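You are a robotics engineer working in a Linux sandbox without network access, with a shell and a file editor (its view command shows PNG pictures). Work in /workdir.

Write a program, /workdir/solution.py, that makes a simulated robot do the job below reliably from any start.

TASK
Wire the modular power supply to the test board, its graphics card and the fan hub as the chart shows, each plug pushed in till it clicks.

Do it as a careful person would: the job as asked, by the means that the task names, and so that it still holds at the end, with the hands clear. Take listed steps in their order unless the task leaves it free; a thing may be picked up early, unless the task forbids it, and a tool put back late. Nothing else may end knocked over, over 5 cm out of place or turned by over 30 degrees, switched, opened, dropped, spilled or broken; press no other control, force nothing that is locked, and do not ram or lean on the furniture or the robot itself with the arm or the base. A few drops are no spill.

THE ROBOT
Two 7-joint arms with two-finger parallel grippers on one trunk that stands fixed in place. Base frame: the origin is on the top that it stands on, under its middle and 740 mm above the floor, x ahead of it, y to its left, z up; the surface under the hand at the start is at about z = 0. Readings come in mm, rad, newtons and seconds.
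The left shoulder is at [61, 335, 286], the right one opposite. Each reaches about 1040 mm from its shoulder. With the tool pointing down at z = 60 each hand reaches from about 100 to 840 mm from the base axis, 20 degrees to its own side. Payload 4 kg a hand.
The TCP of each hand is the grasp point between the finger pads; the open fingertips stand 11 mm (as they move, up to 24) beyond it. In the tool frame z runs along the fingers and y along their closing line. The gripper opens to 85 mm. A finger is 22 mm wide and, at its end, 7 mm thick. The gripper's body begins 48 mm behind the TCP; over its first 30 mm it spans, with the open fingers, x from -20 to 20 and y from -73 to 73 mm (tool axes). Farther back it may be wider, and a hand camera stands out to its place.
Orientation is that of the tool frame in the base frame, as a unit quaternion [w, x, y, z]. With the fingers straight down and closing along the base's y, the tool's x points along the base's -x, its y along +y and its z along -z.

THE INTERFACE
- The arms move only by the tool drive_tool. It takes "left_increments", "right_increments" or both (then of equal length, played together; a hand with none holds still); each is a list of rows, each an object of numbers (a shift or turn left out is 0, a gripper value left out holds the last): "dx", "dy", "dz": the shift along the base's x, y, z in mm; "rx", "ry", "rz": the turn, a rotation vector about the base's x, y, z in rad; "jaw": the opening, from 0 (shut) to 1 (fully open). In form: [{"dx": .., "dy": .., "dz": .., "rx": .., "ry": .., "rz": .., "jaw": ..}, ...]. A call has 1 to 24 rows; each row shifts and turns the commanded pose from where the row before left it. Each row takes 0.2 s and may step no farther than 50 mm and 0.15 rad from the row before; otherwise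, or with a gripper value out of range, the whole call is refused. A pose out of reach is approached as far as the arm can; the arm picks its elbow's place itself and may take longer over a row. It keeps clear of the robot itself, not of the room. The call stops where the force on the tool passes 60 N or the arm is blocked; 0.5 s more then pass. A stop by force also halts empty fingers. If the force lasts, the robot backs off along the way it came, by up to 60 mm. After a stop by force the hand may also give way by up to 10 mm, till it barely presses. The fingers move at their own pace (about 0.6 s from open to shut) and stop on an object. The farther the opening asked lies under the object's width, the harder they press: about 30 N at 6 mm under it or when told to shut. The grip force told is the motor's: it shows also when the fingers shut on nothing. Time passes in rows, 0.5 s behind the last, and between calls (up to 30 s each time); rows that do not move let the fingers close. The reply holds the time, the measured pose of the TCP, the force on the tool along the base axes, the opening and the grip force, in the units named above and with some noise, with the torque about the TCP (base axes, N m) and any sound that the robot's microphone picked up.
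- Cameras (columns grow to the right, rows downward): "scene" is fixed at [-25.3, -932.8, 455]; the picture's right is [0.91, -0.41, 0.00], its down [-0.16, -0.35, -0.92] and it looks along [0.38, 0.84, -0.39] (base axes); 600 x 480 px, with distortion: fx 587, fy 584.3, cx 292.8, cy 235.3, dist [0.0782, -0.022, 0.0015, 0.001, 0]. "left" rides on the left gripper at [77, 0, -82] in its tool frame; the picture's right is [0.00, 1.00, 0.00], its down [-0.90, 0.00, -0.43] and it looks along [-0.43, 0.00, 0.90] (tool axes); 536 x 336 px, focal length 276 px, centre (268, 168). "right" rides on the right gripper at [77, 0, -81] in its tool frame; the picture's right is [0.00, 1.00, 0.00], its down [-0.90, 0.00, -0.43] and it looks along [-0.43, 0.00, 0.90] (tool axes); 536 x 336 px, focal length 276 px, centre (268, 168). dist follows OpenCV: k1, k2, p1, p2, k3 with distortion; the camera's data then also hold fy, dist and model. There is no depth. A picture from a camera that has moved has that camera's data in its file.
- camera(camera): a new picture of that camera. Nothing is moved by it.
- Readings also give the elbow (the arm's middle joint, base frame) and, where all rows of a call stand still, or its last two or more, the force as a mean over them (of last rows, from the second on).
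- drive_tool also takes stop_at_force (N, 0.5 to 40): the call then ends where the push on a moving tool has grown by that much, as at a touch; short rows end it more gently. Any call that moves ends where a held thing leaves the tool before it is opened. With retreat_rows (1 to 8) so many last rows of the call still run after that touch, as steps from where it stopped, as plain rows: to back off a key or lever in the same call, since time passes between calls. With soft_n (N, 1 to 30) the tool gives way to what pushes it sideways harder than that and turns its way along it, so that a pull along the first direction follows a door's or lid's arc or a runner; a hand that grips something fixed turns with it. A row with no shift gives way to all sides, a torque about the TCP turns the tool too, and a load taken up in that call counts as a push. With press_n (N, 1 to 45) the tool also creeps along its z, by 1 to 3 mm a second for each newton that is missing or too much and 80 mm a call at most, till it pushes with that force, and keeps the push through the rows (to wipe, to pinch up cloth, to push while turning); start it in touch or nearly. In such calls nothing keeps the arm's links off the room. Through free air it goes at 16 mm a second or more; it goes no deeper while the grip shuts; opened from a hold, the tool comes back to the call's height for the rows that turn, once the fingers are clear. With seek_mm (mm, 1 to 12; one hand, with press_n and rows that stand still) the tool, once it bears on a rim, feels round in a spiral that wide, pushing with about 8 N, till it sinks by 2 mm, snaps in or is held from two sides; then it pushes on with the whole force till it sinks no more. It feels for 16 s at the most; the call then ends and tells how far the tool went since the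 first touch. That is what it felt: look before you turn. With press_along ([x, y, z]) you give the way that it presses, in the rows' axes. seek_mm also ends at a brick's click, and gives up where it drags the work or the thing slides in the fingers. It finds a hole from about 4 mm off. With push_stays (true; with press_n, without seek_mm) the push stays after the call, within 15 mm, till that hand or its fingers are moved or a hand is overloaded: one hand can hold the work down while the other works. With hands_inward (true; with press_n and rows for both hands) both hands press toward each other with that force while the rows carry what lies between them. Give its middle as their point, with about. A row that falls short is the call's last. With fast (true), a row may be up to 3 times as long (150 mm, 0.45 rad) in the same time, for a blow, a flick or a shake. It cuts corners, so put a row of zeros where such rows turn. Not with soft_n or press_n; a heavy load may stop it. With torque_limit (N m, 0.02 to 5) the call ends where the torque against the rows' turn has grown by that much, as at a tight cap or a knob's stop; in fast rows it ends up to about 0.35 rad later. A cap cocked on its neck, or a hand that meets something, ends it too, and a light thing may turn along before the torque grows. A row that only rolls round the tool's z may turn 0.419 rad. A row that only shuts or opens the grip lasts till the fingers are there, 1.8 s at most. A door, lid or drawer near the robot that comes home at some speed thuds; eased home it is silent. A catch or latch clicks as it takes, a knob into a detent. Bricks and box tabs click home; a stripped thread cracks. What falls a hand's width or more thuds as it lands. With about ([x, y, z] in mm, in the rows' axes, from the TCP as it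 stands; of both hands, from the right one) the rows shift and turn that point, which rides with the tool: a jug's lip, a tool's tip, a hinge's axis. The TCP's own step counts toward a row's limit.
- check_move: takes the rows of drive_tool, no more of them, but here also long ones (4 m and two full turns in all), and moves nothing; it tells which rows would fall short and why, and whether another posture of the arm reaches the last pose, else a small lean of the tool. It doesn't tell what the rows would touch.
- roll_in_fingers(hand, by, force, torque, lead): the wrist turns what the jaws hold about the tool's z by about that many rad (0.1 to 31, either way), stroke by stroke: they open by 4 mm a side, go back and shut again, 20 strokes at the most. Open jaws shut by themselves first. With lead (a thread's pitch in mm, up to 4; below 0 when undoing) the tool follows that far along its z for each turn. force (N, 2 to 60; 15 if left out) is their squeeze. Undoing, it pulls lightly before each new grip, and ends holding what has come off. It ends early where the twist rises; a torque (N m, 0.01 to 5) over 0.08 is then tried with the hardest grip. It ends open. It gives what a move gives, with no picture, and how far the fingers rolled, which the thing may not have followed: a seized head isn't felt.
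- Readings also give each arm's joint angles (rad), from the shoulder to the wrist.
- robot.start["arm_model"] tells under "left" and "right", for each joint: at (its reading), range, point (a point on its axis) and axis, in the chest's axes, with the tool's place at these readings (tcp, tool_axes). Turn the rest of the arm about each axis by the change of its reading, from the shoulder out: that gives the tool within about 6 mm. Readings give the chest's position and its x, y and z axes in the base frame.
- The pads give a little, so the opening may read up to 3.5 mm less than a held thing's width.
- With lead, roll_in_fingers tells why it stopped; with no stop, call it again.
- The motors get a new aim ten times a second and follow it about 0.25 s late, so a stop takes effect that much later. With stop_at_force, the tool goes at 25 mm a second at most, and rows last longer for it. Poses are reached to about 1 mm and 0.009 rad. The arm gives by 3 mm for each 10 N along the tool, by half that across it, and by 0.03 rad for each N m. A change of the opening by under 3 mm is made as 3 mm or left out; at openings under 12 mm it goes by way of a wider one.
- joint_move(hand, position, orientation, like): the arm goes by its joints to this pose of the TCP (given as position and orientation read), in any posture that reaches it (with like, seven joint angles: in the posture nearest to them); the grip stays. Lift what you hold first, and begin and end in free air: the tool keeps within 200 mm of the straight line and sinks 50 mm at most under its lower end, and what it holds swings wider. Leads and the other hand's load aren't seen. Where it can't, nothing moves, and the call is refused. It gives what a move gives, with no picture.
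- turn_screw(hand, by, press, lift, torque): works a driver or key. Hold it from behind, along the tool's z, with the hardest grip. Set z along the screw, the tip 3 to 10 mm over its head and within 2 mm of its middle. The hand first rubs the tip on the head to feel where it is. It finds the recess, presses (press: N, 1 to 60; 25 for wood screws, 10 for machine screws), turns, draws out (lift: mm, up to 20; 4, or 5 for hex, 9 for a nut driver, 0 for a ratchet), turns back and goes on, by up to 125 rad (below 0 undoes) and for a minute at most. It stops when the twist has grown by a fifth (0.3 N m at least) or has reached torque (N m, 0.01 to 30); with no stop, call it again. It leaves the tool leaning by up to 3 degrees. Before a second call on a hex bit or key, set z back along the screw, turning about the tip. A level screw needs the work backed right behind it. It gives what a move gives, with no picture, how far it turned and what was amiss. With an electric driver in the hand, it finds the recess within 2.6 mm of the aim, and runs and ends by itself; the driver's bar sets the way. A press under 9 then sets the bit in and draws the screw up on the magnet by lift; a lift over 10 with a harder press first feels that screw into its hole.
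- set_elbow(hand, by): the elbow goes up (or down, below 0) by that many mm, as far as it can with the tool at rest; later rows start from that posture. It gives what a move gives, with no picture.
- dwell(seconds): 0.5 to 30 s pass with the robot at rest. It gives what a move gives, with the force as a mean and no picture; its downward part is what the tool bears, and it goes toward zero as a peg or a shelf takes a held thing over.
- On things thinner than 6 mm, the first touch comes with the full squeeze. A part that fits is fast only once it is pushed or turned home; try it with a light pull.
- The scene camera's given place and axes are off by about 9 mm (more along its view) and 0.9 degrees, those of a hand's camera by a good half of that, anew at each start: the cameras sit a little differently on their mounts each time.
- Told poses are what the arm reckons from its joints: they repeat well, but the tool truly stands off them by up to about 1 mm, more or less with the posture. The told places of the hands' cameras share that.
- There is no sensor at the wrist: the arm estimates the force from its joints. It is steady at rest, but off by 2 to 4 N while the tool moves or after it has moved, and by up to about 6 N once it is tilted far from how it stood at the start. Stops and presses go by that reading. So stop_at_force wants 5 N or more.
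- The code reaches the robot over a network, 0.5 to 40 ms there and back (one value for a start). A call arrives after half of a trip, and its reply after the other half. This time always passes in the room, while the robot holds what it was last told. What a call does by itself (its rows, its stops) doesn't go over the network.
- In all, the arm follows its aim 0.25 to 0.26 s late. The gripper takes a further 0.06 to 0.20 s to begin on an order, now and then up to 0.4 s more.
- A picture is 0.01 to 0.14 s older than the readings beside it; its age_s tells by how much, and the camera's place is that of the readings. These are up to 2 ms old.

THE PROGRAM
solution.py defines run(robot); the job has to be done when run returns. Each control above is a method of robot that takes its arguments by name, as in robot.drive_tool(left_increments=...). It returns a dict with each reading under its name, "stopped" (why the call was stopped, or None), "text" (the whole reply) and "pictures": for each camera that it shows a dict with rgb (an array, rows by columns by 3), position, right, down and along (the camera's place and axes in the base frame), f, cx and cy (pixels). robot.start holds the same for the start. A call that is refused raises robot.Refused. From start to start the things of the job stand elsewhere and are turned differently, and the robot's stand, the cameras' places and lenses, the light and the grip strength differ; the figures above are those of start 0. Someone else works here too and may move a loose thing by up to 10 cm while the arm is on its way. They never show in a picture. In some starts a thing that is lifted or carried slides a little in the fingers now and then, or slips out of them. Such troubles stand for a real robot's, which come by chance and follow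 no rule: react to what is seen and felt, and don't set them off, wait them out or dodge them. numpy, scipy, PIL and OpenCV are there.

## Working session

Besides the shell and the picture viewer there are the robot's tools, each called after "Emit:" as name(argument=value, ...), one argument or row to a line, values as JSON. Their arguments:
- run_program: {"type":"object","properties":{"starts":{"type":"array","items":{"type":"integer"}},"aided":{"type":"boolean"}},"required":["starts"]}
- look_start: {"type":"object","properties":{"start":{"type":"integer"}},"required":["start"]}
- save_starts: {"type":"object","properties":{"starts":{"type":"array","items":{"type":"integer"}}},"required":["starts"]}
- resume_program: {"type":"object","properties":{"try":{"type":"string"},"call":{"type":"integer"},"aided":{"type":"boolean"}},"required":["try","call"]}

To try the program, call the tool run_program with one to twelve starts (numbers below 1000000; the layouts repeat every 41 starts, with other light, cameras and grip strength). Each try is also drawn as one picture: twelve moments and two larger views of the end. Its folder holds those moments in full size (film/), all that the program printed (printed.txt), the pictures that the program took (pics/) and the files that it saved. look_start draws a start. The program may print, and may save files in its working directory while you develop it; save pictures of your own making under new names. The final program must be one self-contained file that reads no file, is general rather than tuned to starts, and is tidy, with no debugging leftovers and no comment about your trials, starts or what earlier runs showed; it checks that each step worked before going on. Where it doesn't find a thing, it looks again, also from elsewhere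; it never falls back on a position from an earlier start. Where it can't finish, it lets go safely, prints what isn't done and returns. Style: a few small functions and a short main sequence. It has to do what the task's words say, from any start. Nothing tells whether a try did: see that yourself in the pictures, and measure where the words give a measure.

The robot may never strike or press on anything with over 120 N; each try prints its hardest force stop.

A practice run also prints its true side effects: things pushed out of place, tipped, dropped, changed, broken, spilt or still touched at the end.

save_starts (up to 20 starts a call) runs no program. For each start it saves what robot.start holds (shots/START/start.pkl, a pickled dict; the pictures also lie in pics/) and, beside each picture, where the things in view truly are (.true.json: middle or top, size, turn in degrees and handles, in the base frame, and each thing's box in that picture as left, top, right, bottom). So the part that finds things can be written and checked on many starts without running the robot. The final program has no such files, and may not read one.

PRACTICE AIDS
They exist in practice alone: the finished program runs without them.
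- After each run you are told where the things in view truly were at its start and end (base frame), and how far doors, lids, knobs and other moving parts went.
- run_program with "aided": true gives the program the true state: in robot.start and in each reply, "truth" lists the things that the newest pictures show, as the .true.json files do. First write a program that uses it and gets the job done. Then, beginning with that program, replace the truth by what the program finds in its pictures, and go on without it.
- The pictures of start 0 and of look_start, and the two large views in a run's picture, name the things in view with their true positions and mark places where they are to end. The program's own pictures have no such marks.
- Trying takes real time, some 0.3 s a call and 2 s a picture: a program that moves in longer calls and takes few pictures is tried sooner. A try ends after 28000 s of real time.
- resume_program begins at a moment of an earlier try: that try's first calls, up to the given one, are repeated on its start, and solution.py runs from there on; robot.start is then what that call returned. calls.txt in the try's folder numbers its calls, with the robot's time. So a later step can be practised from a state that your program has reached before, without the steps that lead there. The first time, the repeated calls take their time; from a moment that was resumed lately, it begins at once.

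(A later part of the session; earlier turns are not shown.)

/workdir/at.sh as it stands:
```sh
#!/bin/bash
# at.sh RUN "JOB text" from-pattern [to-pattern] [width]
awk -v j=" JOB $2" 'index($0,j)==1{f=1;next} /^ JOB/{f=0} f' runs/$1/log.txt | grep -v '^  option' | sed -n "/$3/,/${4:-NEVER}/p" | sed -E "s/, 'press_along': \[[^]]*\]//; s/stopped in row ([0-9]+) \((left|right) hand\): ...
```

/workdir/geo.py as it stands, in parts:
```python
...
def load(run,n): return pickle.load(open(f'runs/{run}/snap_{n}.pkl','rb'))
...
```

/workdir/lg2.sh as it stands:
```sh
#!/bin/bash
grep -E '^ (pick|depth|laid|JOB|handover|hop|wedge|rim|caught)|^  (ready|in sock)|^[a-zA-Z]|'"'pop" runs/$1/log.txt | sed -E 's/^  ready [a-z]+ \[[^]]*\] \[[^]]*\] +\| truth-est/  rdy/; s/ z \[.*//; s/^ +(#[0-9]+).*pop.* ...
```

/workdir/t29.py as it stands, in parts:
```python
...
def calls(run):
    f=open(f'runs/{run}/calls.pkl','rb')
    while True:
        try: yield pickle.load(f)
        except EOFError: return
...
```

```bash
cd /workdir && for s in 3 25 12 10 0; do echo "== $s"; ./lg2.sh 023_start$s; done; for s in 3 9 10 17; do echo "== 019 $s"; ./lg2.sh 019_start$s; done
```

```text
== 3
 |bench [465.2 -92.6 0. 0. 0. 1.4] [0.25 0.49]
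 |socket l body 0 40 |rdy [-0.1 -0.2 -0.8] y0 t92 |rim -1.0~4.5 |d8.1 T |ok bla-p
 |handover r nose -10 86 |handover 28 |rdy [0.1 -0.1 -0.2] y-89 t1 |rim 0.4~8.3 |d8.6 T |ok bla-t
== 25
 |bench [362.5 -243. 0. 0. 0. 0.5] [0.42 0.44]
 |socket l body 0 39 |XX bla-p jaws missed the plug
 |socket l body -10 48 |rdy [0.6 0. 0.2] y0 t90 |rim -0.6~1.1~0.3~0.4~0.4~0.6~3.5 |d9.4 T |ok bla-p
 |table l body -10 102 |XX bla-t plug must be taken anew |laid 176 -181
 |handover r nose -50 87 |XX bla-t something is in the way of the right hand
 |handover r nose -40 87 |handover 44 |rdy [-0.4 -0.2 -0.2] y270 t2 |rim -0.0~2.8 |d9.1 T |ok bla-t
== 12
 |bench [416.9 -245.5 0. 0. 0. -0.5] [0.3 0.48]
 |socket l body 0 24 |rdy [0.5 -1.2 -0.4] y0 t92 |rim -0.6~0.5~0.4~0.3~0.3~0.7~0.9~0.9~3.5 |d11.6 T |ok bla-p
 |table r body -10 100 |XX bla-t plug must be taken anew |laid 235 -397
 |socket l body 60 84 |rdy [0.3 0. -0.3] y264 t1 |rim 1.0~1.2~3.7 |d20.5 F |caught 8.2 |XX bla-t plug slipped out of the fingers
 |in?-0.66,-1.5 |XX bla-t no loose black plug was found
 |in?-0.5,0. |XX bla-t no hand can get at the black plug |Not done: the black plug is not in the test board.
== 10
 |bench [511. -143.9 -0. 0. 0. 0.2] [0.44 0.44]
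 |socket r body 0 32 |rdy [0.2 -0.2 0.5] y1 t94 |rim 0.5~2.5 |d11.9 T |ok bla-p
 |socket l body 60 58 |rdy [-0.3 0.4 -0.7] y-90 t3 |rim -0.1~3.3 |d14.9 F |caught 0.0 |wedge [2.9 24. ] 0 |XX bla-t plug did not click
 |in?-0.43,0.5 |XX bla-t no loose black plug was found
 |in?-0.52,-0. |handover r flat -160 95 |handover 40 |rdy [-1. 0. 1.2] y-89 t0 |rim -0.6~2.6 |d8.1 T |ok bla-t
== 0
 |bench [463.2 -191.6 0. 0. 0. 1.3] [0.25 0.56]
 |socket r body 0 42 |rdy [0. 0.7 -0.2] y1 t90 |rim 5.3~0.1~-0.0~-0.0~3.7 |d14.4 T |ok bla-p
 |socket l body 60 59 |XX bla-t no free way for the left arm
 |socket l body 70 66 |XX bla-t left arm did not get there: None
 |socket l body 60 77 |rdy [0.4 0.1 -0. ] y-90 t0 |rim 0.1~2.7 |d8.9 F |caught 0.3 |wedge [3.5 20.2] 1 |ok bla-t
== 019 3
 |bench [461.9 -92.8 0. 0. 0. 0.9] [0.32 0.46]
 |socket r body 0 39 |rdy [1.2 1.4 3.2] y0 t83 |hop 0 0 -0.1 -0.1 [-0.2 -0.5] |hop 0 1.8 -0.2 0.4 [-0.5 -0.3] |hop 0 -1.8 0.2 0.2 [-0.1 -2.8] |rdy [-6.9 1.7 2.2] y0 t85 |hop 0 0 -0.4 -0.2 [0.5 -1.1] |hop 0 3.2 -0.3 -0.3 [0.3 2.3] |hop 0 -3.2 -0.2 0.1 [-0.4 -2. ] |hop 1.6 0 -0.2 0.0 [1.6 -1.7] |hop -1.6 0 -0.5 -0.6 [-1.9 -0.3] |rdy [28.6 3.8 -2.9] y2 t98 |hop 0 0 -26.0 -25.7 [-2. 0.5] |hop 1.5 2 -25.6 -25.4 [0.4 1.3] |hop -1.5 -2 -25.5 -25.5 [0.1 1.6] |hop 1.5 -2 -25.9 -25.8 [0.6 1.6] |hop -1.5 2 -25.8 -25.6 [2.9 2.1] |bla-p: the plug did not find the socket
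 |in?-0.72,-0. |socket r body 10 23 |rdy [1.1 1.8 -0. ] y0 t95 |hop 0 0 1.0 1.9 [0.1 -0.4] |d9.1 T |ok bla-p
 |table r body 0 96 |bla-t: the plug must be taken anew |laid 317 -256
 |in?-0.52,-1. |table l body 10 109 |bla-t: the plug must be taken anew |POP#403 |laid 415 -268
 |in?-0.67,0.6 |socket l body 60 73 |rdy [1.5 -0.1 2.2] y270 t4 |hop 0 0 -4.7 -2.5 [1.7 -0.2] |hop 0 1.8 -5.2 -2.8 [-0.2 0.5] |hop 0 -1.8 -3.2 0.6 [0.7 -0.1] |rdy [-29.8 -1.5 -11.4] y-89 t24 |hop 0 0 8.4 18.4 [0.7 3.7] |d-100 F |wedge [11.1 24.2] F |bla-t: the plug did not click
 |socket r body -10 53 |rdy [9. -0.3 -1.3] y1 t88 |hop 0 0 -3.2 -3.2 [0.1 0.9] |hop 0 1.8 -3.3 -3.3 [0. 0.9] |hop 0 -1.8 -3.3 -3.3 [0.1 0.3] |rdy [12.4 -0.2 -2.3] y3 t84 |hop 0 0 -7.3 -7.3 [-0.8 2.9] |hop 0 3.2 -6.6 -6.6 [-0.7 2.7] |hop 0 -3.2 -5.8 -5.8 [-0.4 2.3] |hop 1.6 0 -5.5 -5.5 [-0.4 1.8] |hop -1.6 0 -5.3 -5.3 [-0.4 1.8] |rdy [13.8 0.8 -2.7] y2 t89 |hop 0 0 -7.9 -7.9 [-1. 3.3] |hop 1.5 2 -6.7 -6.7 [-1.2 2.7] |hop -1.5 -2 -6.5 -6.5 [-1. 2.3] |hop 1.5 -2 -6.8 -6.8 [-0.8 2.1] |POP#699 |hop -1.5 2 -9.8 -9.8 [-0.8 1.6] |blu-p: the plug did not find the socket |laid 326 -303
 |in?-0.84,0.4 |socket l body -10 42 |rdy [-1. 1.1 -0.3] y0 t87 |hop 0 0 1.2 5.2 [0.7 0.1] |d9.2 T |ok blu-p
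 |socket r body 40 61 |blu-f: the jaws missed the plug
 |in?-0.88,-1.8 |socket r body 50 64 |blu-f: the jaws missed the plug
 |in?-0.89,-2.3 |socket l body 50 51 |rdy [-4.5 0.7 -0.5] y0 t7 |hop 0 0 2.9 6.2 [0.3 0.1] |d11.8 T |ok blu-f
 |handover l nose 0 42 |handover 20 |rdy [-3.8 0.3 -0.5] y1 t10 |hop 0 0 -1.7 -1.4 [0.2 0.5] |hop 0 1.8 -2.3 -1.6 [0.2 0.7] |hop 0 -1.8 -2.4 -1.3 [0.1 0.9] |rdy [-9.9 1.2 7.8] y1 t22 |hop 0 0 -6.3 -100 [8.9 6.4] |hop 0 3.2 5.6 8.3 [4.9 3.1] |d8.5 F |wedge [5.2 13.7] F |whi-t: the plug did not click
 |in?-0.76,-9.7 |handover r flat 10 65 |handover 20 |rdy [0. -0.3 -0.4] y1 t1 |hop 0 0 2.1 4.9 [-0.1 0.1] |d9.7 T |ok whi-t
 |whi-p: no loose white plug was found
 |whi-p: no loose white plug was found
 |whi-p: no loose white plug was found
 |handover l nose 0 76 |handover 19 |rdy [-2.4 1.4 2.1] y180 t2 |hop 0 0 3.0 3.6 [0. -0.2] |d9.8 T |ok red-t
 |table l body -180 131 |red-p: the plug must be taken anew |laid 341 341
 |in?-0.87,0.2 |lead l lead 30 101 |handover 31 |rdy [1.5 1.2 1. ] y-2 t88 |hop 0 0 -0.8 0.8 [1.1 1.2] |hop 0 1.8 0.0 3.9 [1.2 1.5] |d7.6 T |ok red-p
== 019 9
 |bench [419.5 -194.8 0. 0. 0. -0.3] [0.27 0.51]
 |socket l body -10 52 |rdy [1.1 0.6 0.7] y0 t87 |hop 0 0 -5.2 -5.2 [-0.5 0.7] |hop 0 1.8 -5.3 -4.9 [0.1 2.6] |hop 0 -1.8 -4.8 -4.8 [0.5 -0.3] |rdy [9.2 1. 4.4] y-2 t92 |hop 0 0 -4.8 -4.8 [-0.3 -2.4] |hop 0 3.2 -4.6 -4.7 [-0.5 -0. ] |hop 0 -3.2 -4.6 -4.5 [-0.9 -0.5] |hop 1.6 0 -4.8 -4.7 [-1.3 1.5] |hop -1.6 0 -4.6 -4.5 [-2. 1.1] |rdy [4. 1.2 -0.9] y-1 t94 |hop 0 0 -6.4 -6.0 [-0.8 1.3] |hop 1.5 2 -6.7 -6.3 [0.3 2.8] |hop -1.5 -2 -6.4 -6.3 [-0.6 0.7] |hop 1.5 -2 -6.5 -6.3 [-0.3 0.6] |hop -1.5 2 -6.3 -5.9 [-0.6 0.6] |bla-p: the plug did not find the socket |laid 388 -387
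 |in?-0.69,-0.4 |socket r body 0 52 |rdy [0.6 -0.9 1.9] y0 t88 |hop 0 0 -1.2 2.4 [0.3 -0.2] |d7.8 T |ok bla-p
 |table l body 10 100 |bla-t: the plug must be taken anew |laid 351 -347
 |in?-0.59,-1.3 |socket l body 60 74 |bla-t: the left arm did not get there: None
 |in?-0.5,0.1 |socket l body 70 81 |bla-t: something is in the way of the left hand
 |socket r body -10 51 |rdy [6.7 -1.3 -1. ] y-1 t90 |hop 0 0 -6.1 -6.0 [0.4 0.5] |hop 0 1.8 -6.0 -5.9 [0.7 -0.1] |hop 0 -1.8 -5.9 -5.9 [0.5 -0.1] |rdy [12. -0.2 -2.7] y1 t91 |hop 0 0 -6.7 -7.1 [-0.9 2.2] |hop 0 3.2 -7.3 -7.7 [-0.6 3.2] |hop 0 -3.2 -7.6 -7.6 [-0.4 1.6] |hop 1.6 0 -7.5 -7.7 [-0.4 1.8] |hop -1.6 0 -7.4 -7.3 [-0.5 1.5] |rdy [14. -1.1 -19.1] y5 t92 |hop 0 0 -100 -100 [-1.1 18.2] |hop 1.5 2 -100 -100 [-0.6 18.3] |hop -1.5 -2 -100 -100 [-0.7 18.6] |hop 1.5 -2 -100 -100 [-0.5 18.9] |hop -1.5 2 -100 -100 [-0.7 19.3] |blu-p: the plug did not find the socket |laid 379 -397
 |in?-0.91,-0.2 |socket r body -10 52 |rdy [0.8 -1.1 0.2] y0 t89 |hop 0 0 -2.7 5.3 [-0.1 -0.5] |d6.5 F |wedge [7.5 20.3] F |blu-p: the plug did not click
 |in?0.05,-0.2 |socket l body 0 17 |rdy [0.2 0.5 1.4] y-1 t93 |hop 0 0 1.2 3.8 [0.4 -0.2] |d8.9 T |ok blu-p
 |handover r nose 0 66 |handover 22 |rdy [1.2 0.2 -1.4] y1 t1 |hop 0 0 2.3 4.3 [-0.4 -0.1] |d9.7 T |ok blu-f
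 |whi-t: no loose white plug was found
 |handover r nose 0 61 |handover 23 |rdy [-2. 0.3 0.7] y-1 t2 |hop 0 0 2.9 4.2 [-0.6 -0.4] |d10.0 T |ok whi-t
 |socket l body -20 60 |rdy [-1. 0.6 3.4] y-2 t81 |hop 0 0 1.8 2.7 [0.3 -0.2] |d3.3 F |wedge [-4.6 -0.9] F |whi-p: the plug did not click
 |in?0.99,-6.5 |socket r body -10 11 |rdy [1.2 1.1 0.1] y-1 t88 |hop 0 0 0.7 0.7 [-0.6 -1.2] |hop 0 1.8 -3.0 -2.8 [-0.3 2.2] |hop 0 -1.8 5.9 6.0 [-0.6 -1.8] |d6.5 F |wedge [11.8 22.2] F |whi-p: the plug did not click
 |in?0.92,0.2 |socket r body -20 21 |whi-p: the jaws missed the plug
 |socket r body 70 68 |red-t: something is in the way of the right hand
 |in?-0.84,-0.6 |handover l nose 0 70 |handover 20 |rdy [-1.9 0.1 0.2] y181 t1 |hop 0 0 4.2 7.5 [-0.1 -0. ] |d7.5 T |ok red-t
 |lead r lead 0 108 |red-p: the plug must be taken anew |laid 321 234
 |in?-0.89,0.1 |lead l lead 0 101 |handover 25 |rdy [-0.6 -0.5 -3.1] y180 t90 |hop 0 0 0.4 0.3 [0.9 0.5] |hop 0 1.8 0.3 0.3 [0.5 1.1] |hop 0 -1.8 -0.4 -0.3 [0.3 -2.3] |rdy [12.4 1.2 -1.4] y183 t99 |hop 0 0 -11.7 -11.7 [-1.1 -3.6] |hop 0 3.2 -11.5 -11.6 [-0.9 -2.1] |hop 0 -3.2 -11.6 -11.6 [-0.9 -2.2] |hop 1.6 0 -11.5 -11.6 [-0.9 -2. ] |hop -1.6 0 -11.6 -11.5 [-1.1 -2. ] |rdy [11.9 -1.6 -6.5] y185 t102 |hop 0 0 -4.1 -4.1 [0.6 4. ] |hop 1.5 2 -100 -100 [3.3 8.7] |hop -1.5 -2 -100 -100 [3.1 8.6] |hop 1.5 -2 -100 -100 [3.3 8.4] |hop -1.5 2 5.2 5.5 [-1.5 7.1] |d5.8 F |wedge [28.1 35.8] F |red-p: the plug did not click
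 |in?-0.81,0.7 |handover r nose -140 52 |handover 33 |rdy [6.2 -0.8 -1.1] y0 t87 |hop 0 0 -4.4 -4.3 [0.1 0.7] |hop 0 1.8 -4.3 -4.2 [0.3 0.5] |hop 0 -1.8 -4.1 -1.5 [0.2 0.5] |rdy [22.1 0.9 -8.6] y2 t86 |hop 0 0 -100 -100 [-0.2 13.5] |hop 0 3.2 -100 -100 [-0.3 13.6] |hop 0 -3.2 -100 -100 [-0.5 13.6] |hop 1.6 0 -100 -100 [-0.5 13.5] |hop -1.6 0 -100 -100 [-0.6 13.5] |rdy [20.6 3.9 -9.5] y1 t85 |hop 0 0 -100 -100 [-1.6 8.9] |hop 1.5 2 -100 -100 [-1.8 8.8] |hop -1.5 -2 -100 -100 [-1.9 8.7] |hop 1.5 -2 -100 -100 [-2.1 8.6] |hop -1.5 2 -100 -100 [-2.2 8.6] |red-p: the plug did not find the socket
== 019 10
 |bench [510.7 -143.3 0. 0. 0. 0.3] [0.42 0.46]
 |socket r body 0 32 |rdy [3.3 -2.4 0. ] y1 t88 |hop 0 0 -0.6 0.8 [0.1 -0.4] |hop 0 1.8 -3.0 -2.8 [0. 2.1] |hop 0 -1.8 -1.0 -0.2 [-0.1 -1.1] |rdy [-1.6 -3.3 2. ] y1 t96 |hop 0 0 1.1 2.6 [0.2 -0.6] |d6.1 F |wedge [0.4 5.2] T |ok bla-p
 |socket l body 60 56 |rdy [-6.9 1.7 2.4] y-89 t13 |hop 0 0 3.0 4.0 [0.4 0.1] |d7.4 F |wedge [5.1 19.1] F |bla-t: the plug did not click
 |bla-t: the left arm did not get there: stopped (left hand): 
 |in?-0.48,-1.8 |bla-t: no hand can get at the black plug
 |socket r body 0 44 |rdy [6.3 -0.3 -2.9] y1 t92 |hop 0 0 -2.7 -2.7 [0.2 -0.5] |hop 0 1.8 -2.7 -2.7 [0.2 -0.4] |hop 0 -1.8 -2.8 -2.8 [0.2 -0.5] |rdy [9.9 -0.1 1. ] y-1 t90 |hop 0 0 -1.7 -1.7 [-1.3 -0.4] |POP#416 |hop 0 3.2 -9.4 -9.4 [2.1 1.7] |hop 0 -3.2 -9.1 -9.1 [0. -4.2] |hop 1.6 0 -9.1 -9.1 [2.2 -1.1] |hop -1.6 0 -7.0 -7.0 [-1.4 -0.7] |rdy [12.1 1.6 -1.7] y3 t88 |hop 0 0 -9.5 -9.5 [-4. -1.1] |hop 1.5 2 -9.6 -9.6 [-3.9 -0.9] |hop -1.5 -2 -9.5 -9.5 [-3.9 -1. ] |hop 1.5 -2 -9.3 -9.3 [-3.7 -0.9] |hop -1.5 2 -9.6 -9.6 [-3.9 -0.8] |blu-p: the plug did not find the socket |laid 333 -284
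 |in?-0.88,0.8 |socket l body 10 32 |rdy [0.3 0.5 0.7] y0 t90 |hop 0 0 1.1 2.7 [-0.6 0.5] |d7.8 T |ok blu-p
 |socket l body 50 44 |rdy [1.4 -0.1 0.5] y0 t2 |hop 0 0 1.8 1.9 [-0.7 0.2] |d8.6 T |ok blu-f
 |handover l nose 0 48 |handover 20 |rdy [-2.8 1.5 4.5] y1 t7 |hop 0 0 0.7 0.8 [-0.6 0.1] |hop 0 1.8 0.5 4.5 [0.1 1.5] |d9.4 T |ok whi-t
 |socket l body 0 57 |rdy [0.7 -0.1 3. ] y-1 t84 |hop 0 0 2.7 3.3 [0.3 0.7] |d7.3 F |wedge [-0.6 6.3] F |whi-p: the plug did not click
 |in?0.87,-5.6 |socket r body 0 11 |rdy [0. -0.9 0.7] y-2 t89 |hop 0 0 1.3 2.4 [0. -0.7] |d4.1 F |wedge [-1.7 3. ] F |whi-p: the plug did not click
 |in?0.89,-6.8 |socket r body -10 15 |rdy [8.2 -1.7 -3.6] y0 t91 |hop 0 0 -6.3 -5.9 [0.9 -1.3] |hop 0 1.8 -5.6 -5.5 [0.8 -1.6] |hop 0 -1.8 -5.5 -5.5 [0.9 -1.6] |rdy [9.5 -2.7 -8.9] y3 t96 |hop 0 0 -100 -100 [2. 14.7] |hop 0 3.2 -100 -100 [2.1 17.3] |hop 0 -3.2 -100 -100 [2.5 16. ] |hop 1.6 0 -100 -100 [2.5 15.5] |hop -1.6 0 -100 -100 [2.7 15.3] |rdy [-1.4 -4.1 -11.4] y4 t49 |hop 0 0 -100 -100 [-0.2 22.6] |hop 1.5 2 -100 -100 [4.2 22.7] |hop -1.5 -2 -100 -100 [15. 13.8] |hop 1.5 -2 -100 -100 [9. 23.4] |hop -1.5 2 -100 -100 [17.9 16.5] |whi-p: the plug did not find the socket |laid 187 151
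 |handover l nose 0 72 |handover 21 |red-t: the left arm did not get there: None |laid 406 275
 |in?-0.89,-0.2 |socket l body 120 56 |red-t: the plug is no longer there
 |in?-0.9,0.1 |handover l nose 20 73 |handover 18 |rdy [1.6 1.9 -4.4] y179 t3 |hop 0 0 -0.3 3.3 [0.6 -0.8] |d7.7 T |ok red-t
 |lead r lead 30 93 |handover 19 |rdy [-1.4 1. 0.5] y-1 t87 |hop 0 0 1.5 2.7 [-0.1 -0.4] |d5.0 F |wedge [0.8 5.5] F |ok red-p
== 019 17
 |bench [515.9 -142.7 0. 0. 0. 0.6] [0.28 0.54]
 |socket l body 0 30 |rdy [-0.6 -2. 2.9] y-1 t88 |hop 0 0 0.6 0.6 [-0.2 -0.1] |hop 0 1.8 0.0 2.7 [-0.4 0.9] |d6.0 F |wedge [-0.7 1.3] F |ok bla-p
 |socket l body 60 53 |rdy [1. 0.8 -1.1] y-90 t1 |hop 0 0 -3.5 -3.7 [0.1 0.9] |hop 0 1.8 -3.7 -3.2 [0.3 3.2] |hop 0 -1.8 -3.2 -3.3 [0.3 -1.2] |rdy [-3.6 0.4 -3.8] y267 t3 |hop 0 0 -3.2 -2.4 [0.6 3.1] |hop 0 3.2 -1.9 -0.8 [0.4 5.9] |hop 0 -3.2 6.7 6.6 [0.8 -2.6] |d6.9 F |wedge [11.2 24.4] F |bla-t: the plug did not click
 |in?-0.56,-8.4 |socket l body 70 79 |bla-t: the jaws missed the plug
 |in?-0.56,-1.3 |bla-t: no loose black plug was found
 |socket r body 0 46 |rdy [1.2 1.2 -1.3] y0 t87 |hop 0 0 -1.2 -1.2 [-0.1 0.1] |hop 0 1.8 0.8 2.2 [0.4 2.7] |d8.0 T |ok blu-p
 |socket l body 50 46 |rdy [0.1 -1. 1.6] y0 t4 |hop 0 0 0.8 1.9 [-0.8 -0.3] |d3.9 F |wedge [11.4 25. ] F |blu-f: the plug did not click
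 |in?-0.88,-2.1 |blu-f: no loose blue plug was found
 |in?-0.71,-1. |blu-f: no loose blue plug was found
 |handover r nose 10 52 |handover 21 |rdy [-3.8 -1. -3.2] y0 t2 |hop 0 0 -2.6 -2.5 [-0.5 0.5] |hop 0 1.8 -3.0 -3.0 [0.3 1.6] |hop 0 -1.8 -1.8 0.7 [1.4 -0.6] |rdy [-3.5 -0. -0.5] y2 t13 |hop 0 0 3.1 3.2 [0.2 0.3] |d4.7 F |wedge [-5.4 -1.9] F |whi-t: the plug did not click
 |in?-0.78,-0.8 |handover l flat 10 81 |whi-t: something is in the way of the left hand
 |in?-0.8,-5.7 |handover r nose 30 82 |handover 22 |rdy [8.7 1.3 -10.9] y24 t3 |hop 0 0 4.3 4.3 [0.5 -1.6] |whi-t: the plug slipped out of the fingers
 |whi-p: no loose white plug was found
 |whi-p: no loose white plug was found
 |whi-p: no loose white plug was found
 |handover l nose 0 63 |handover 19 |rdy [0.9 -0.6 1.3] y179 t1 |hop 0 0 1.3 3.4 [0.1 0.6] |d7.9 T |ok red-t
 |handover r nose 150 111 |red-p: the plug must be taken anew |laid 176 260
 |in?-0.78,-0.6 |handover r flat 20 98 |handover 25 |rdy [-3.4 2.4 -4.1] y0 t88 |hop 0 0 2.3 3.9 [0.9 0.2] |d10.0 T |ok red-p
```

View /workdir/start0/pics/000_scene.png

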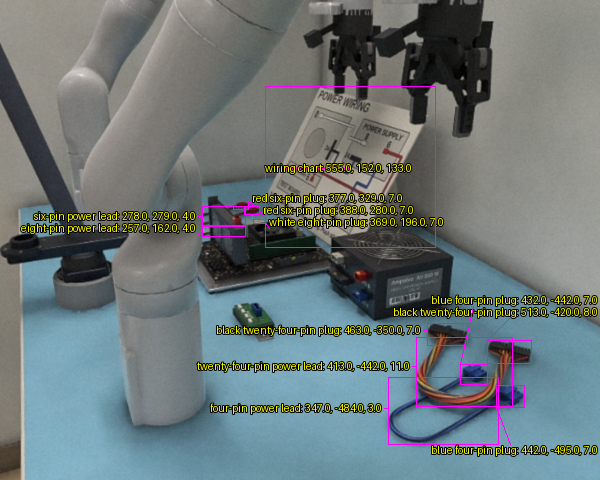

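```bash
cd /workdir && ./at.sh 023_start25 "black power supply 0" "plug black" "" 190 | head -40; echo; ./at.sh 023_start25 "black test board 1" "plug black" "" 190 | head -40
```

```text
plug black [ 300.7 -395.5 5.3] [28 0 0] 0.2 0.24 0.82 | truth-est [-0.1 -0.3 -0. ] yaw 29.0 tilt 90 z [0.0,14.0]
plug black [ 259.7 -319.7 5.2] [28 0 0] 0.1 0.29 0.77 | truth-est [-0. -0.1 -0.1] yaw 29.0 tilt 90 z [0.0,14.0]
pick socket left body 0 -12 [ 259.7 -319.7 5.2 -0.5 0.4 28.3] 39
#65 jm r 130.1 [284.4,-393.1,219.1] e 0.3 dq 0.05 F [-2.4,0.6,-1.3] w 85.1 
#66 jm r 132.9 [481.7,-630.2,334.9] e 0.6 dq 0.04 F [-2.4,-0.4,-2.9] w 85.1 
#67 jm r 135.9 [488.4,-649.1,572.9] e 0.5 dq 0.04 F [-3.4,-0.7,-1.6] w 85.1 
#68 jm r 138.8 [451.4,-388.7,533.4] e 0.5 dq 0.03 F [-1.5,-2.8,-1.6] w 85.1 
#69 jm r 141.6 [250.4,-410.9,381.4] e 0.4 dq 0.04 F [0.0,0.2,-0.7] w 85.1 
#70 jm r 142.8 [249.8,-430.1,400.6] e 0.6 dq 0.04 F [-0.4,-0.7,0.4] w 85.1 
#71 dr l 143.9 [250.0,399.8,400.2] F [0.6,-0.3,1.3] w 66.3 0.0 
#72 jm l 146.5 [385.4,308.0,426.7] e 0.5 dq 0.04 F [-0.9,-0.1,0.9] w 66.3 
#73 jm l 148.9 [460.9,108.3,390.1] e 0.3 dq 0.07 F [-0.5,0.7,0.8] w 66.3 
#74 jm l 151.4 [414.9,-126.1,303.6] e 0.2 dq 0.11 F [-0.6,0.1,2.2] w 66.3 
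#75 jm l 154.1 [245.4,-317.4,223.9] e 0.6 dq 0.05 F [-0.2,0.4,0.9] w 66.3 
#76 jm l 155.7 [247.4,-321.7,85.9] e 0.5 dq 0.05 F [-0.2,0.0,1.4] w 66.3 
#77 dr l 157.6 [247.0,-323.0,50.0] F [-0.5,0.7,1.3] w 66.3 0.0 {saf: 20} 
#78 snap 14 left
refit black [ 259.9 -320.2 5.1] [29 -1 0] [-0.1 -0.5 -0.1 0.3 -1.2 0.3] 258 259 [0.33 0.58] | truth-est [0.1 0.4 0.2] yaw 29.0 tilt 90 z [0.0,14.0]
#79 dr l 159.3 [247.8,-323.6,40.4] F [-0.8,0.5,1.8] w 66.3 0.1 {saf: 20} 
#80 dr l 160.8 [247.6,-324.2,25.2] F [-0.1,0.3,2.4] w 66.3 0.0 {saf: 8} 
#81 dr l 162.3 [248.9,-327.7,31.9] F [-0.6,-0.9,7.4] w 30.7 36.3 
#82 dr l 163.8 [248.9,-327.4,31.8] F [-0.4,0.5,0.4] w 66.0 0.0 
black plug,power supply: the jaws missed the plug
#83 dr l 164.6 [248.9,-327.5,31.9] F [-0.5,0.5,0.4] w 66.0 0.0 
#84 dr l 167.5 [244.9,-318.3,85.6] F [-0.8,0.6,-0.1] w 66.0 0.2 {saf: 12} 
#85 dr l 173.7 [243.2,-313.6,224.4] F [-1.0,-0.2,0.6] w 66.0 0.1 {saf: 12} 
#86 jm l 176.5 [427.0,-109.0,303.6] e 0.8 dq 0.08 F [-0.5,-0.3,2.1] w 66.0 
#87 jm l 179.0 [464.0,122.5,382.1] e 0.4 dq 0.05 F [-0.7,-0.1,1.0] w 66.0 
#88 jm l 181.4 [382.9,312.2,418.0] e 0.5 dq 0.02 F [-0.3,0.7,0.7] w 66.0 
#89 jm l 183.8 [250.1,400.6,399.5] e 0.8 dq 0.08 F [-1.3,0.3,0.1] w 66.0 

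plug black [ 191.1 -208.8 28.5] [ -5 -11 14] 0.0 0.3 0.65 | truth-est [-0. 0.5 0.5] yaw -2.0 tilt 101 z [13.0,45.0]
pick handover right nose -50 25 [ 191.1 -208.8 28.5 13.1 -11.8 -3.6] 87
#274 dr r 525.5 [191.8,-174.6,93.5] F [-0.9,0.5,1.9] w 64.0 0.0 
#275 jm r 527.5 [202.2,-166.3,218.1] e 0.5 dq 0.04 F [-1.9,1.4,-0.6] w 64.0 
#276 jm r 530.4 [218.5,-197.8,212.7] e 0.4 dq 0.02 F [-1.9,0.0,1.3] w 64.0 
#277 jm r 533.3 [250.0,-221.0,209.3] e 0.2 dq 0.02 F [-2.6,1.4,1.6] w 64.4 
#278 jm r 535.0 [226.9,-214.9,97.9] e 0.4 dq 0.02 F [-2.8,0.0,1.7] w 64.0 
#279 dr r 536.9 [219.7,-213.5,64.0] F [-3.5,2.0,2.8] w 64.0 0.1 {saf: 20} 
#280 snap 38 right
refit black [ 191.1 -208.7 28.5] [ -5 -12 14] [ 0. 0.1 -0. 0.3 -1.2 -0.1] 323 323 [0.3 0.85] | truth-est [-0. 0.5 0.7] yaw -2.0 tilt 101 z [13.0,45.0]
#281 dr r 538.6 [218.7,-212.7,56.0] F [-0.5,1.6,7.3] w 64.0 0.0 {saf: 20} 
#282 dr r 539.6 [218.2,-212.1,55.5] F [-3.1,0.9,4.1] w 64.0 0.1 {saf: 8} STOP2 touch
#283 dr r 540.9 [219.1,-212.4,53.6] F [-3.2,-0.2,1.7] w 64.0 0.0 {saf: 14} STOP4 touch
black plug,test board: something is in the way of the right hand
#284 dr r 541.6 [219.0,-212.4,53.7] F [-3.1,-0.2,1.9] w 64.0 0.1 
#285 dr r 544.5 [254.2,-221.0,101.8] F [-2.9,1.5,0.6] w 64.4 0.0 {saf: 12} 
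#286 dr r 549.5 [275.8,-226.4,210.4] F [-3.2,0.9,0.8] w 64.4 0.0 {saf: 12} 
#287 jm r 551.2 [286.8,-326.6,303.7] e 0.5 dq 0.02 F [-1.1,1.7,0.6] w 64.0 
#288 jm r 553.1 [249.9,-430.1,400.0] e 0.1 dq 0.04 F [0.7,-0.2,-0.8] w 64.0 
```

```bash
cd /workdir && cat ms.py ov.py lib.py | head -120
```

```text
import sys
exec(open('/workdir/lib.py').read())
run=sys.argv[1]; ns=eval(sys.argv[2]); cols=int(sys.argv[3]); sc=float(sys.argv[4]) if len(sys.argv)>4 else 1
ims=[]
for n in ns:
    im=(255*(snap(run,n)['pic']['rgb']/255.)**0.75).astype(np.uint8); im=cv2.resize(im,None,fx=sc,fy=sc,interpolation=cv2.INTER_AREA)
    cv2.putText(im,str(n),(3,14),0,.5,(255,255,0),1); ims.append(im)
mont(ims,cols,'/workdir/v/a.png')
# ov.py RUN "[snaps]" cols [half] [scale]: crops round the latest refit/plug estimate with overlay
import sys
exec(open('/workdir/lib.py').read())
run=sys.argv[1]; ns=eval(sys.argv[2]); cols=int(sys.argv[3]); half=int(sys.argv[4]) if len(sys.argv)>4 else 60; s=float(sys.argv[5]) if len(sys.argv)>5 else 3
N=pickle.load(open(f'runs/{run}/notes.pkl','rb')); ims=[]
for n in ns:
    k=next(k for k in N if k[0]>=n and k[1] in('refit','plug')); sn=snap(run,n); v=rview(sn)
    im=draw(v,[(PLUGS[k[2]],k[3])] if len(sys.argv)<=6 else [],apply(k[3],[-3.,0,0]),half,s); cv2.putText(im,str(n),(3,14),0,.5,(255,255,0),1); ims.append(im)
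mont(ims,cols,'/workdir/v/a.png')
import pickle, glob, time, sys
for _p in ('p1_head.py','p2_arm.py','p3_vision.py','p4_things.py','p5_cell.py','p6_plugs.py','p7_plan.py','p8_act.py'):
    try: exec(open('/workdir/'+_p).read())
    except FileNotFoundError: pass
from mont import mont
np.set_printoptions(suppress=True, precision=2, linewidth=200)
def snap(run, n):
    return pickle.load(open(glob.glob(f'/workdir/runs/{run}/snap_{n:03d}.pkl' if isinstance(n,int) else f'/workdir/runs/{run}/snap_{n}.pkl')[0], 'rb'))
def tool_of(s, cam=None):
    cam=cam or s['cam']; r=s['reading']
    return pose(r[cam+'_position'], Rot.from_quat(np.roll(r[cam+'_orientation'],-1)).as_matrix())
def six(T): return np.r_[T[:3,3], np.degrees(Rot.from_matrix(T[:3,:3]).as_rotvec())]
def project(view,P):
    q=apply(inv(view.camera),np.atleast_2d(P)); return q[:,:2]/q[:,2:]*view.focus+view.centre
def draw(view, items, centre=None, half=60, s=4, gamma=0.7, hw=None):
    """items: (shape, T[, colour])"""
    c=project(view, centre)[0] if centre is not None else np.array(view.centre)
    hw=hw or half
    M=np.array([[s,0,(hw-c[0])*s],[0,s,(half-c[1])*s]],float)
    im=cv2.warpAffine(view.picture['rgb'],M,(int(2*hw*s),int(2*half*s)),flags=cv2.INTER_CUBIC)
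    im=(255*(im/255.)**gamma).astype(np.uint8)
    for it in items:
        sh,T=it[:2]; col=it[2] if len(it)>2 else (0,255,0)
        f=sh.facing(apply(inv(T),view.camera[:3,3])[None])[0]
        m=(f>0.02)&(sh.areas==0)
        for p in project(view,apply(T,sh.points[m])):
            q=(M@np.r_[p,1]).round().astype(int)
            if abs(q).max()<1e4: cv2.circle(im,tuple(int(k) for k in q),1,col,-1)
    return im
ST=[0,3,5,9,12,14,17,20,21,25,26,38]
def calib(snaps):
    views=[View(s['pic'],inv(tool_of(s))@told(s['pic']),(0,0)) for s in snaps]
    w=snaps[0]['reading'][snaps[0]['cam']+'_width']
    seeds=nudge(random.normal(size=(400,6))*[4,4,6,0,0,0],np.zeros(3))
    P,W=fit(Shape(pads(w),2.),views,seeds,[1,1,1,.2,.2,.2],fading(1.5,24),straying(np.eye(4),[6,6,6,.4,.4,.4]))
    return inv(views[0].camera)@inv(P[0])@views[0].camera
def truth_pose(t):
    R=turn('z',t['yaw']+90); return pose(np.array(t['centre'])+R@[9,0,-2],R)
def mkview(s,M,tint,known=()):
    return View(s['pic'],told(s['pic'])@M,tint,[(tool_of(s,c),hand_parts(s['reading'][c+'_width'])) for c in ('left','right')]+list(known))
def snaps(run):
    return [pickle.load(open(f,'rb')) for f in sorted(glob.glob(f'/workdir/runs/{run}/snap_[0-9]*.pkl'))]
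def tags(run):
    d={}
    for l in open(f'/workdir/runs/{run}/log.txt'):
        if l.startswith(' TAG'): d.setdefault(l.split()[1],[]).append(int(l.split()[2]))
    return d
RUNS=["014_start3","015_start9","015_start12","015_start17","015_start25"]
def tune(parts, obs, step=1., rng=2., rounds=2, skip=(), sym=()):
    """obs: list of (view, T). coordinate search on the bounds of each box"""
    def score(ps):
        sh=Shape(ps,step); return sum(v.score(sh,T[None,None],0.15)[0].item() for v,T in obs)
    for r in range(rounds):
        for i,p in enumerate(parts):
            for side in ('low','high'):
                for k in range(3):
                    if (i,side,k) in skip: continue
                    a=getattr(p,side); x0=a[k]; ds=np.linspace(-rng,rng,9)/(1+r*1.5); sc=[]
                    for d in ds:
                        a[k]=x0+d; sc.append(score(parts) if (p.high>p.low).all() else -1e9)
                    a[k]=x0+ds[np.argmax(np.array(sc)-1e-3*abs(ds)*sc[4])]
    for p in parts: print(p.colour,np.c_[p.low,p.high].round(1).tolist())
class FakeCell(Cell):
    def __init__(self, things): self.things=things
def rview(s, state=None):
    st=state or s['state']; T=tool_of(s)
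    return View(s['pic'],T@st['lens'][s['cam']],st['tint'][s['cam']],[t for n,t in st['things'].items() if n not in('unseen','walls')]+list(st.get('seated',{}).values())+[(tool_of(s,c),hand_parts(s['reading'][c+'_width'])) for c in ('left','right')])
def note(*a): pass
six=lambda T: np.r_[T[:3,3], np.degrees(Rot.from_matrix(T[:3,:3]).as_rotvec())]
```

```bash
cd /workdir && python3 ms.py 023_start25 "[12,13,14,15,17,38]" 3 0.8 && ./at.sh 023_start25 "black power supply 1" "plug black" "dr l" 190 | head -8
```

```text
plug black [ 301.1 -395.6 5.1] [29 0 0] -0.3 0.28 0.85 | truth-est [-0.4 -0. 0.1] yaw 29.0 tilt 90 z [0.0,14.0]
plug black [ 267.1 -334.5 5.3] [21 0 -1] -0.3 0.29 0.82 | truth-est [ 0.4 0.5 -0.1] yaw 21.0 tilt 90 z [0.0,14.0]
pick socket left body -10 -11 [ 267.1 -334.5 5.3 -0.7 -0. 20.8] 48
#125 jm r 255.5 [293.2,-389.3,218.2] e 0.2 dq 0.05 F [-1.6,-1.8,0.1] w 85.1 
#126 jm r 258.2 [251.7,-391.7,286.2] e 0.1 dq 0.03 F [-2.2,0.1,-1.1] w 85.1 
#127 jm r 261.0 [249.8,-429.8,400.3] e 0.4 dq 0.04 F [-1.2,-0.1,-2.2] w 85.1 
#128 dr l 261.7 [250.3,400.6,399.6] F [-1.3,0.4,0.0] w 66.0 0.0 
```

View /workdir/v/a.png

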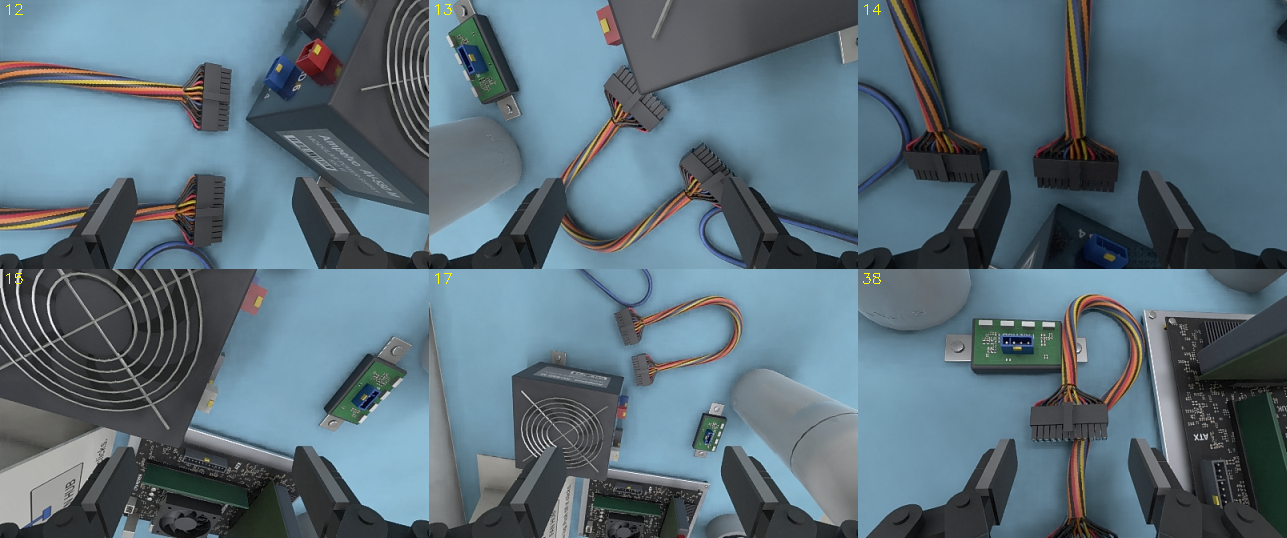

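```bash
cd /workdir && cat t21.py | head -50; cat t31.py | head -60; cat t33.py | head -40
```

```text
from t11 import *
import io,contextlib
for run in sys.argv[1:]:
    L=open(f'runs/{run}/log.txt').read().split('\n'); N=[k for k in pickle.load(open(f'runs/{run}/notes.pkl','rb')) if k[1]=='plug']; job=None; done=set()
    for l in L:
        if l.startswith('    #') and ' snap ' in l: last=int(l.split()[2])
        if l.startswith(' JOB'): job=l.split()
        if l.startswith(' pick') or 'no hand can' in l:
            if job[-1]!='0': continue
            s=snap(run,last); c=fake(s); j=fakejob(c,job[1],' '.join(job[2:4])); Ps=[k[3] for k in N if k[0]==last]
            vs=[rview(snap(run,n)) for n in (last-1,last)]; t=time.time(); buf=io.StringIO()
            try:
                with contextlib.redirect_stdout(buf): o=plan_pick(c,j,Ps,vs)
                print(run,job[1:3],'->',o.use,o.arm.name,o.grip.lean,o.grip.pose[:3,0].round(1),'x',round(o.grip.pose[0,3]),'cost',round(o.cost),round(o.effort),round(o.total),'roll',round(np.degrees(np.arctan2(o.plug[2,1],o.plug[2,2]))),f'{time.time()-t:.0f}s',flush=True)
            except Trouble as e: print(run,job,e)
from t11 import *
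import json,io,contextlib,lib
L=pickle.load(open('layout.pkl','rb'))
S=snap('019_start3',20)
def world(s):
    c=fake(S); B=pose([512+round(L[s][0]/50)*50,-143+round(L[s][1]/50)*50,0])
    c.things={n:(B@f.place,f.parts) for n,f in FIXTURES.items()}; c.things['chart']=(B@pose([0,305,0])@CHART_LEAN,CHART); c.keep_out=[(B,WALLS)]; c.seated={}
    for a in c.arms:
        a.rest=min([a.plan([pose([250,y*a.side,400],turn('ZY',0,180))]) for y in (430,400)],key=lambda w:w[0])[1][0]
        T=a.forward(a.rest)[0][0]; c.last[a.name+'_joint angles']=a.rest; c.last[a.name+'_position']=T[:3,3]; c.last[a.name+'_orientation']=np.roll(Rot.from_matrix(T[:3,:3]).as_quat(),1)
    th={}
    for k in ('scene','left','right'):
        for t in json.load(open(f'shots/{s}/pics/000_{k}.true.json'))['things']:
            if 'plug' in t['name']: th[t['name'].split()[0],tuple(t['centre'])]=t
    return c,th
if __name__=='__main__':
  for s in eval(sys.argv[1]):
    c,th=world(s); out=f'{s} {c.things["power supply"][0][:2,3]}'
    for colour,fx in (('black','test board'),('blue','fan hub')):
        j=fakejob(c,colour,fx); best={}
        for k,t in th.items():
            if k[0]!=colour: continue
            P=truth_pose(t); P[2,3]=5.3
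            for g in best_grips(c,GRIPS[colour,'body'],P,j.socket):
                for a in c.arms:
                    tool=P@g.pose
                    if a.roughly(tool[None])[0]<BLOCKED:
                        e,ch=a.plan([raised(tool,60),tool]+between(*approach(c,P,j.socket)@g.pose),None,[a.other.rest])
                        eye=apply(g.pose,[77.,0,-82]); v=np.degrees(np.arctan2(-eye[0],eye[2]))
                        key=a.name[0]; r=(round(e+g.cost),g.lean,round(v))
                        best[key]=min(best.get(key,(999,)),r)
        out+=f' | {colour} {best}'
    print(out,flush=True)
from t31 import *
def why(c,a,q,others):
    b=a.forward(q)[1][0]; room=np.minimum(q-LIMITS[:,0],LIMITS[:,1]-q); g=a.room(b,others)-RADII
    g2=a.from_pedestal(b[5:])-RADII[5:]
    return f'lim j{room.argmin()} {room.min():.2f} q3 {q[3]:.2f} gap b{g.argmin()} {g.min():.0f} ped {g2.min():.0f}'
if __name__=='__main__':
  for s in eval(sys.argv[1]):
    c,th=world(s); j=fakejob(c,'black','test board'); B=c.things['power supply'][0]; print(s,B[:2,3], [(g.lean,round(g.cost,1)) for g in j.takes[::2]])
    for g in j.takes:
        if g.lean not in (50,60,70,90): continue
        eye=apply(g.pose,[77.,0,-82]); v=np.degrees(np.arctan2(-eye[0],eye[2]))
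        out=f'  lean {g.lean} v{v:.0f}'
        for a in c.arms:
            e,ch=a.plan([j.socket@g.pose],None,[a.other.rest]); out+=f' | {a.name[0]} {e:.0f} '+why(c,a,ch[0],a.other.rest)
        print(out)
    for xy in ((-140,-90),(-140,-150),(-190,-150),(-90,-170),(-140,-210)):
        out=f'  at {xy}'
        for h in (0,-20,-40,-60,-80,-100):
            P=B@pose([*xy,5.3],turn('z',h)); best=(999,'')
            for g in best_grips(c,GRIPS['black','body'],P,j.socket):
                for a in c.arms:
                    tool=P@g.pose
                    if a.roughly(tool[None])[0]<BLOCKED and g.lean<=60:
                        e,ch=a.plan([raised(tool,60),tool]+between(*approach(c,P,j.socket)@g.pose),None,[a.other.rest])
                        best=min(best,(round(e),a.name[0]+str(g.lean)))
            out+=f' {h}:{best[0]}{best[1]}'
        print(out,flush=True)
```

```bash
cd /workdir && python3 - <<'E'
import pickle
f=open('runs/023_start25/calls.pkl','rb')
while True:
    try: k,name,kw,a,b=pickle.load(f)
    except EOFError: break
    if k in (79,80,81): print(k,name,str(kw)[:400]); print(b['text'][:900]); print(b['left_orientation'])
E
cat runs/023_start25/calls.txt | sed -n 78,84p | cut -c1-300
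```

```text
79 drive_tool {'left_increments': [{'dx': 0.7775273102689937, 'dy': -0.6849905282026043, 'dz': -9.514675445395852, 'rx': -0.002054071948765285, 'ry': 0.0018386303098465449, 'rz': 0.0008116301504697286}], 'stop_at_force': 20}
t: 159.3
left_position: [247.8, -323.6, 40.4]
left_orientation: [0.01, -0.244, 0.969, -0.051]
left_contact_force: [-0.8, 0.5, 1.8]
left_ft_torque: [0.16, -0.09, -0.05]
left_width: 66.3
left_gripper_force: 0.1
left_joint angles: [-1.628, -1.138, -2.471, 0.958, 2.478, -1.122, -1.428]
left_elbow: [64.9, -53.9, 459.2]
right_position: [249.6, -430.0, 400.4]
right_orientation: [-0.001, -0.003, 1.0, -0.001]
right_contact_force: [-0.4, -0.7, 0.4]
right_ft_torque: [0.22, -0.05, 0.04]
right_width: 85.1
right_gripper_force: 0.0
right_joint angles: [-0.155, -0.255, 0.229, 1.768, 0.059, 1.623, -2.758]
right_elbow: [-43.9, -318.9, 693.0]
left joints allow a turn about the tool's z of: [4.712, -1.745]
chest position: [-0.2, 0.1, 285.9]
chest axes: [[1.0, 0.0, 0.0], [0.0, 1.0, 0.0], [0.0, 0.0, 1.0]]
[0.01, -0.244, 0.969, -0.051]
80 drive_tool {'left_increments': [{'dx': 0.03802096602222491, 'dy': -0.11296897297465876, 'dz': -2.981098196473109, 'rx': -0.000410814389753057, 'ry': 0.000367726061969309, 'rz': 0.00016232603009394572}, {'dx': 0.03802096602222491, 'dy': -0.11296897297465876, 'dz': -2.981098196473109, 'rx': -0.000410814389753057, 'ry': 0.000367726061969309, 'rz': 0.00016232603009394572}, {'dx': 0.03802096602222491, 'dy': -0.11
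t: 160.8
left_position: [247.6, -324.2, 25.2]
left_orientation: [0.01, -0.244, 0.969, -0.051]
left_contact_force: [-0.1, 0.3, 2.4]
left_ft_torque: [0.07, -0.09, 0.19]
left_width: 66.3
left_gripper_force: 0.0
left_joint angles: [-1.625, -1.161, -2.47, 0.962, 2.461, -1.101, -1.419]
left_elbow: [64.9, -58.1, 450.0]
right_position: [249.6, -430.0, 400.4]
right_orientation: [-0.001, -0.003, 1.0, -0.001]
right_contact_force: [-0.4, -0.7, 0.4]
right_ft_torque: [0.22, -0.06, 0.03]
right_width: 85.1
right_gripper_force: 0.1
right_joint angles: [-0.155, -0.255, 0.229, 1.768, 0.059, 1.623, -2.758]
right_elbow: [-43.9, -318.9, 693.0]
left joints allow a turn about the tool's z of: [4.712, -1.745]
chest position: [-0.2, 0.1, 285.9]
chest axes: [[1.0, 0.0, 0.0], [0.0, 1.0, 0.0], [0.0, 0.0, 1.0]]
[0.01, -0.244, 0.969, -0.051]
81 drive_tool {'left_increments': [{'jaw': 0.0}]}
t: 162.3
left_position: [248.9, -327.7, 31.9]
left_orientation: [0.01, -0.244, 0.968, -0.057]
left_contact_force: [-0.6, -0.9, 7.4]
left_mean force: [-0.65, 0.1, 5.99]
left_ft_torque: [0.11, -0.26, 0.05]
left_width: 30.7
left_gripper_force: 36.3
left_joint angles: [-1.632, -1.147, -2.485, 0.962, 2.478, -1.093, -1.428]
left_elbow: [67.0, -56.2, 455.0]
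right_position: [249.6, -430.0, 400.5]
right_orientation: [-0.001, -0.003, 1.0, -0.001]
right_contact_force: [-0.4, -0.7, 0.4]
right_mean force: [-0.41, -0.68, 0.4]
right_ft_torque: [0.24, -0.05, 0.05]
right_width: 85.1
right_gripper_force: 0.1
right_joint angles: [-0.155, -0.255, 0.229, 1.768, 0.059, 1.623, -2.758]
right_elbow: [-43.9, -318.9, 693.0]
left joints allow a turn about the tool's z of: [4.712, -1.745]
chest position: [-0.2, 0.1, 285.9]
chest axes: [[1.0, 0.0, 0.0001], [0.0, 1.0, -0.0001], [-0.0001, 0.0001, 1.0]]
[0.01, -0.244, 0.968, -0.057]
78 157.7 s camera
79 159.3 s drive_tool
80 160.8 s drive_tool
81 162.3 s drive_tool
82 163.8 s drive_tool
83 164.6 s drive_tool
84 167.5 s drive_tool
```

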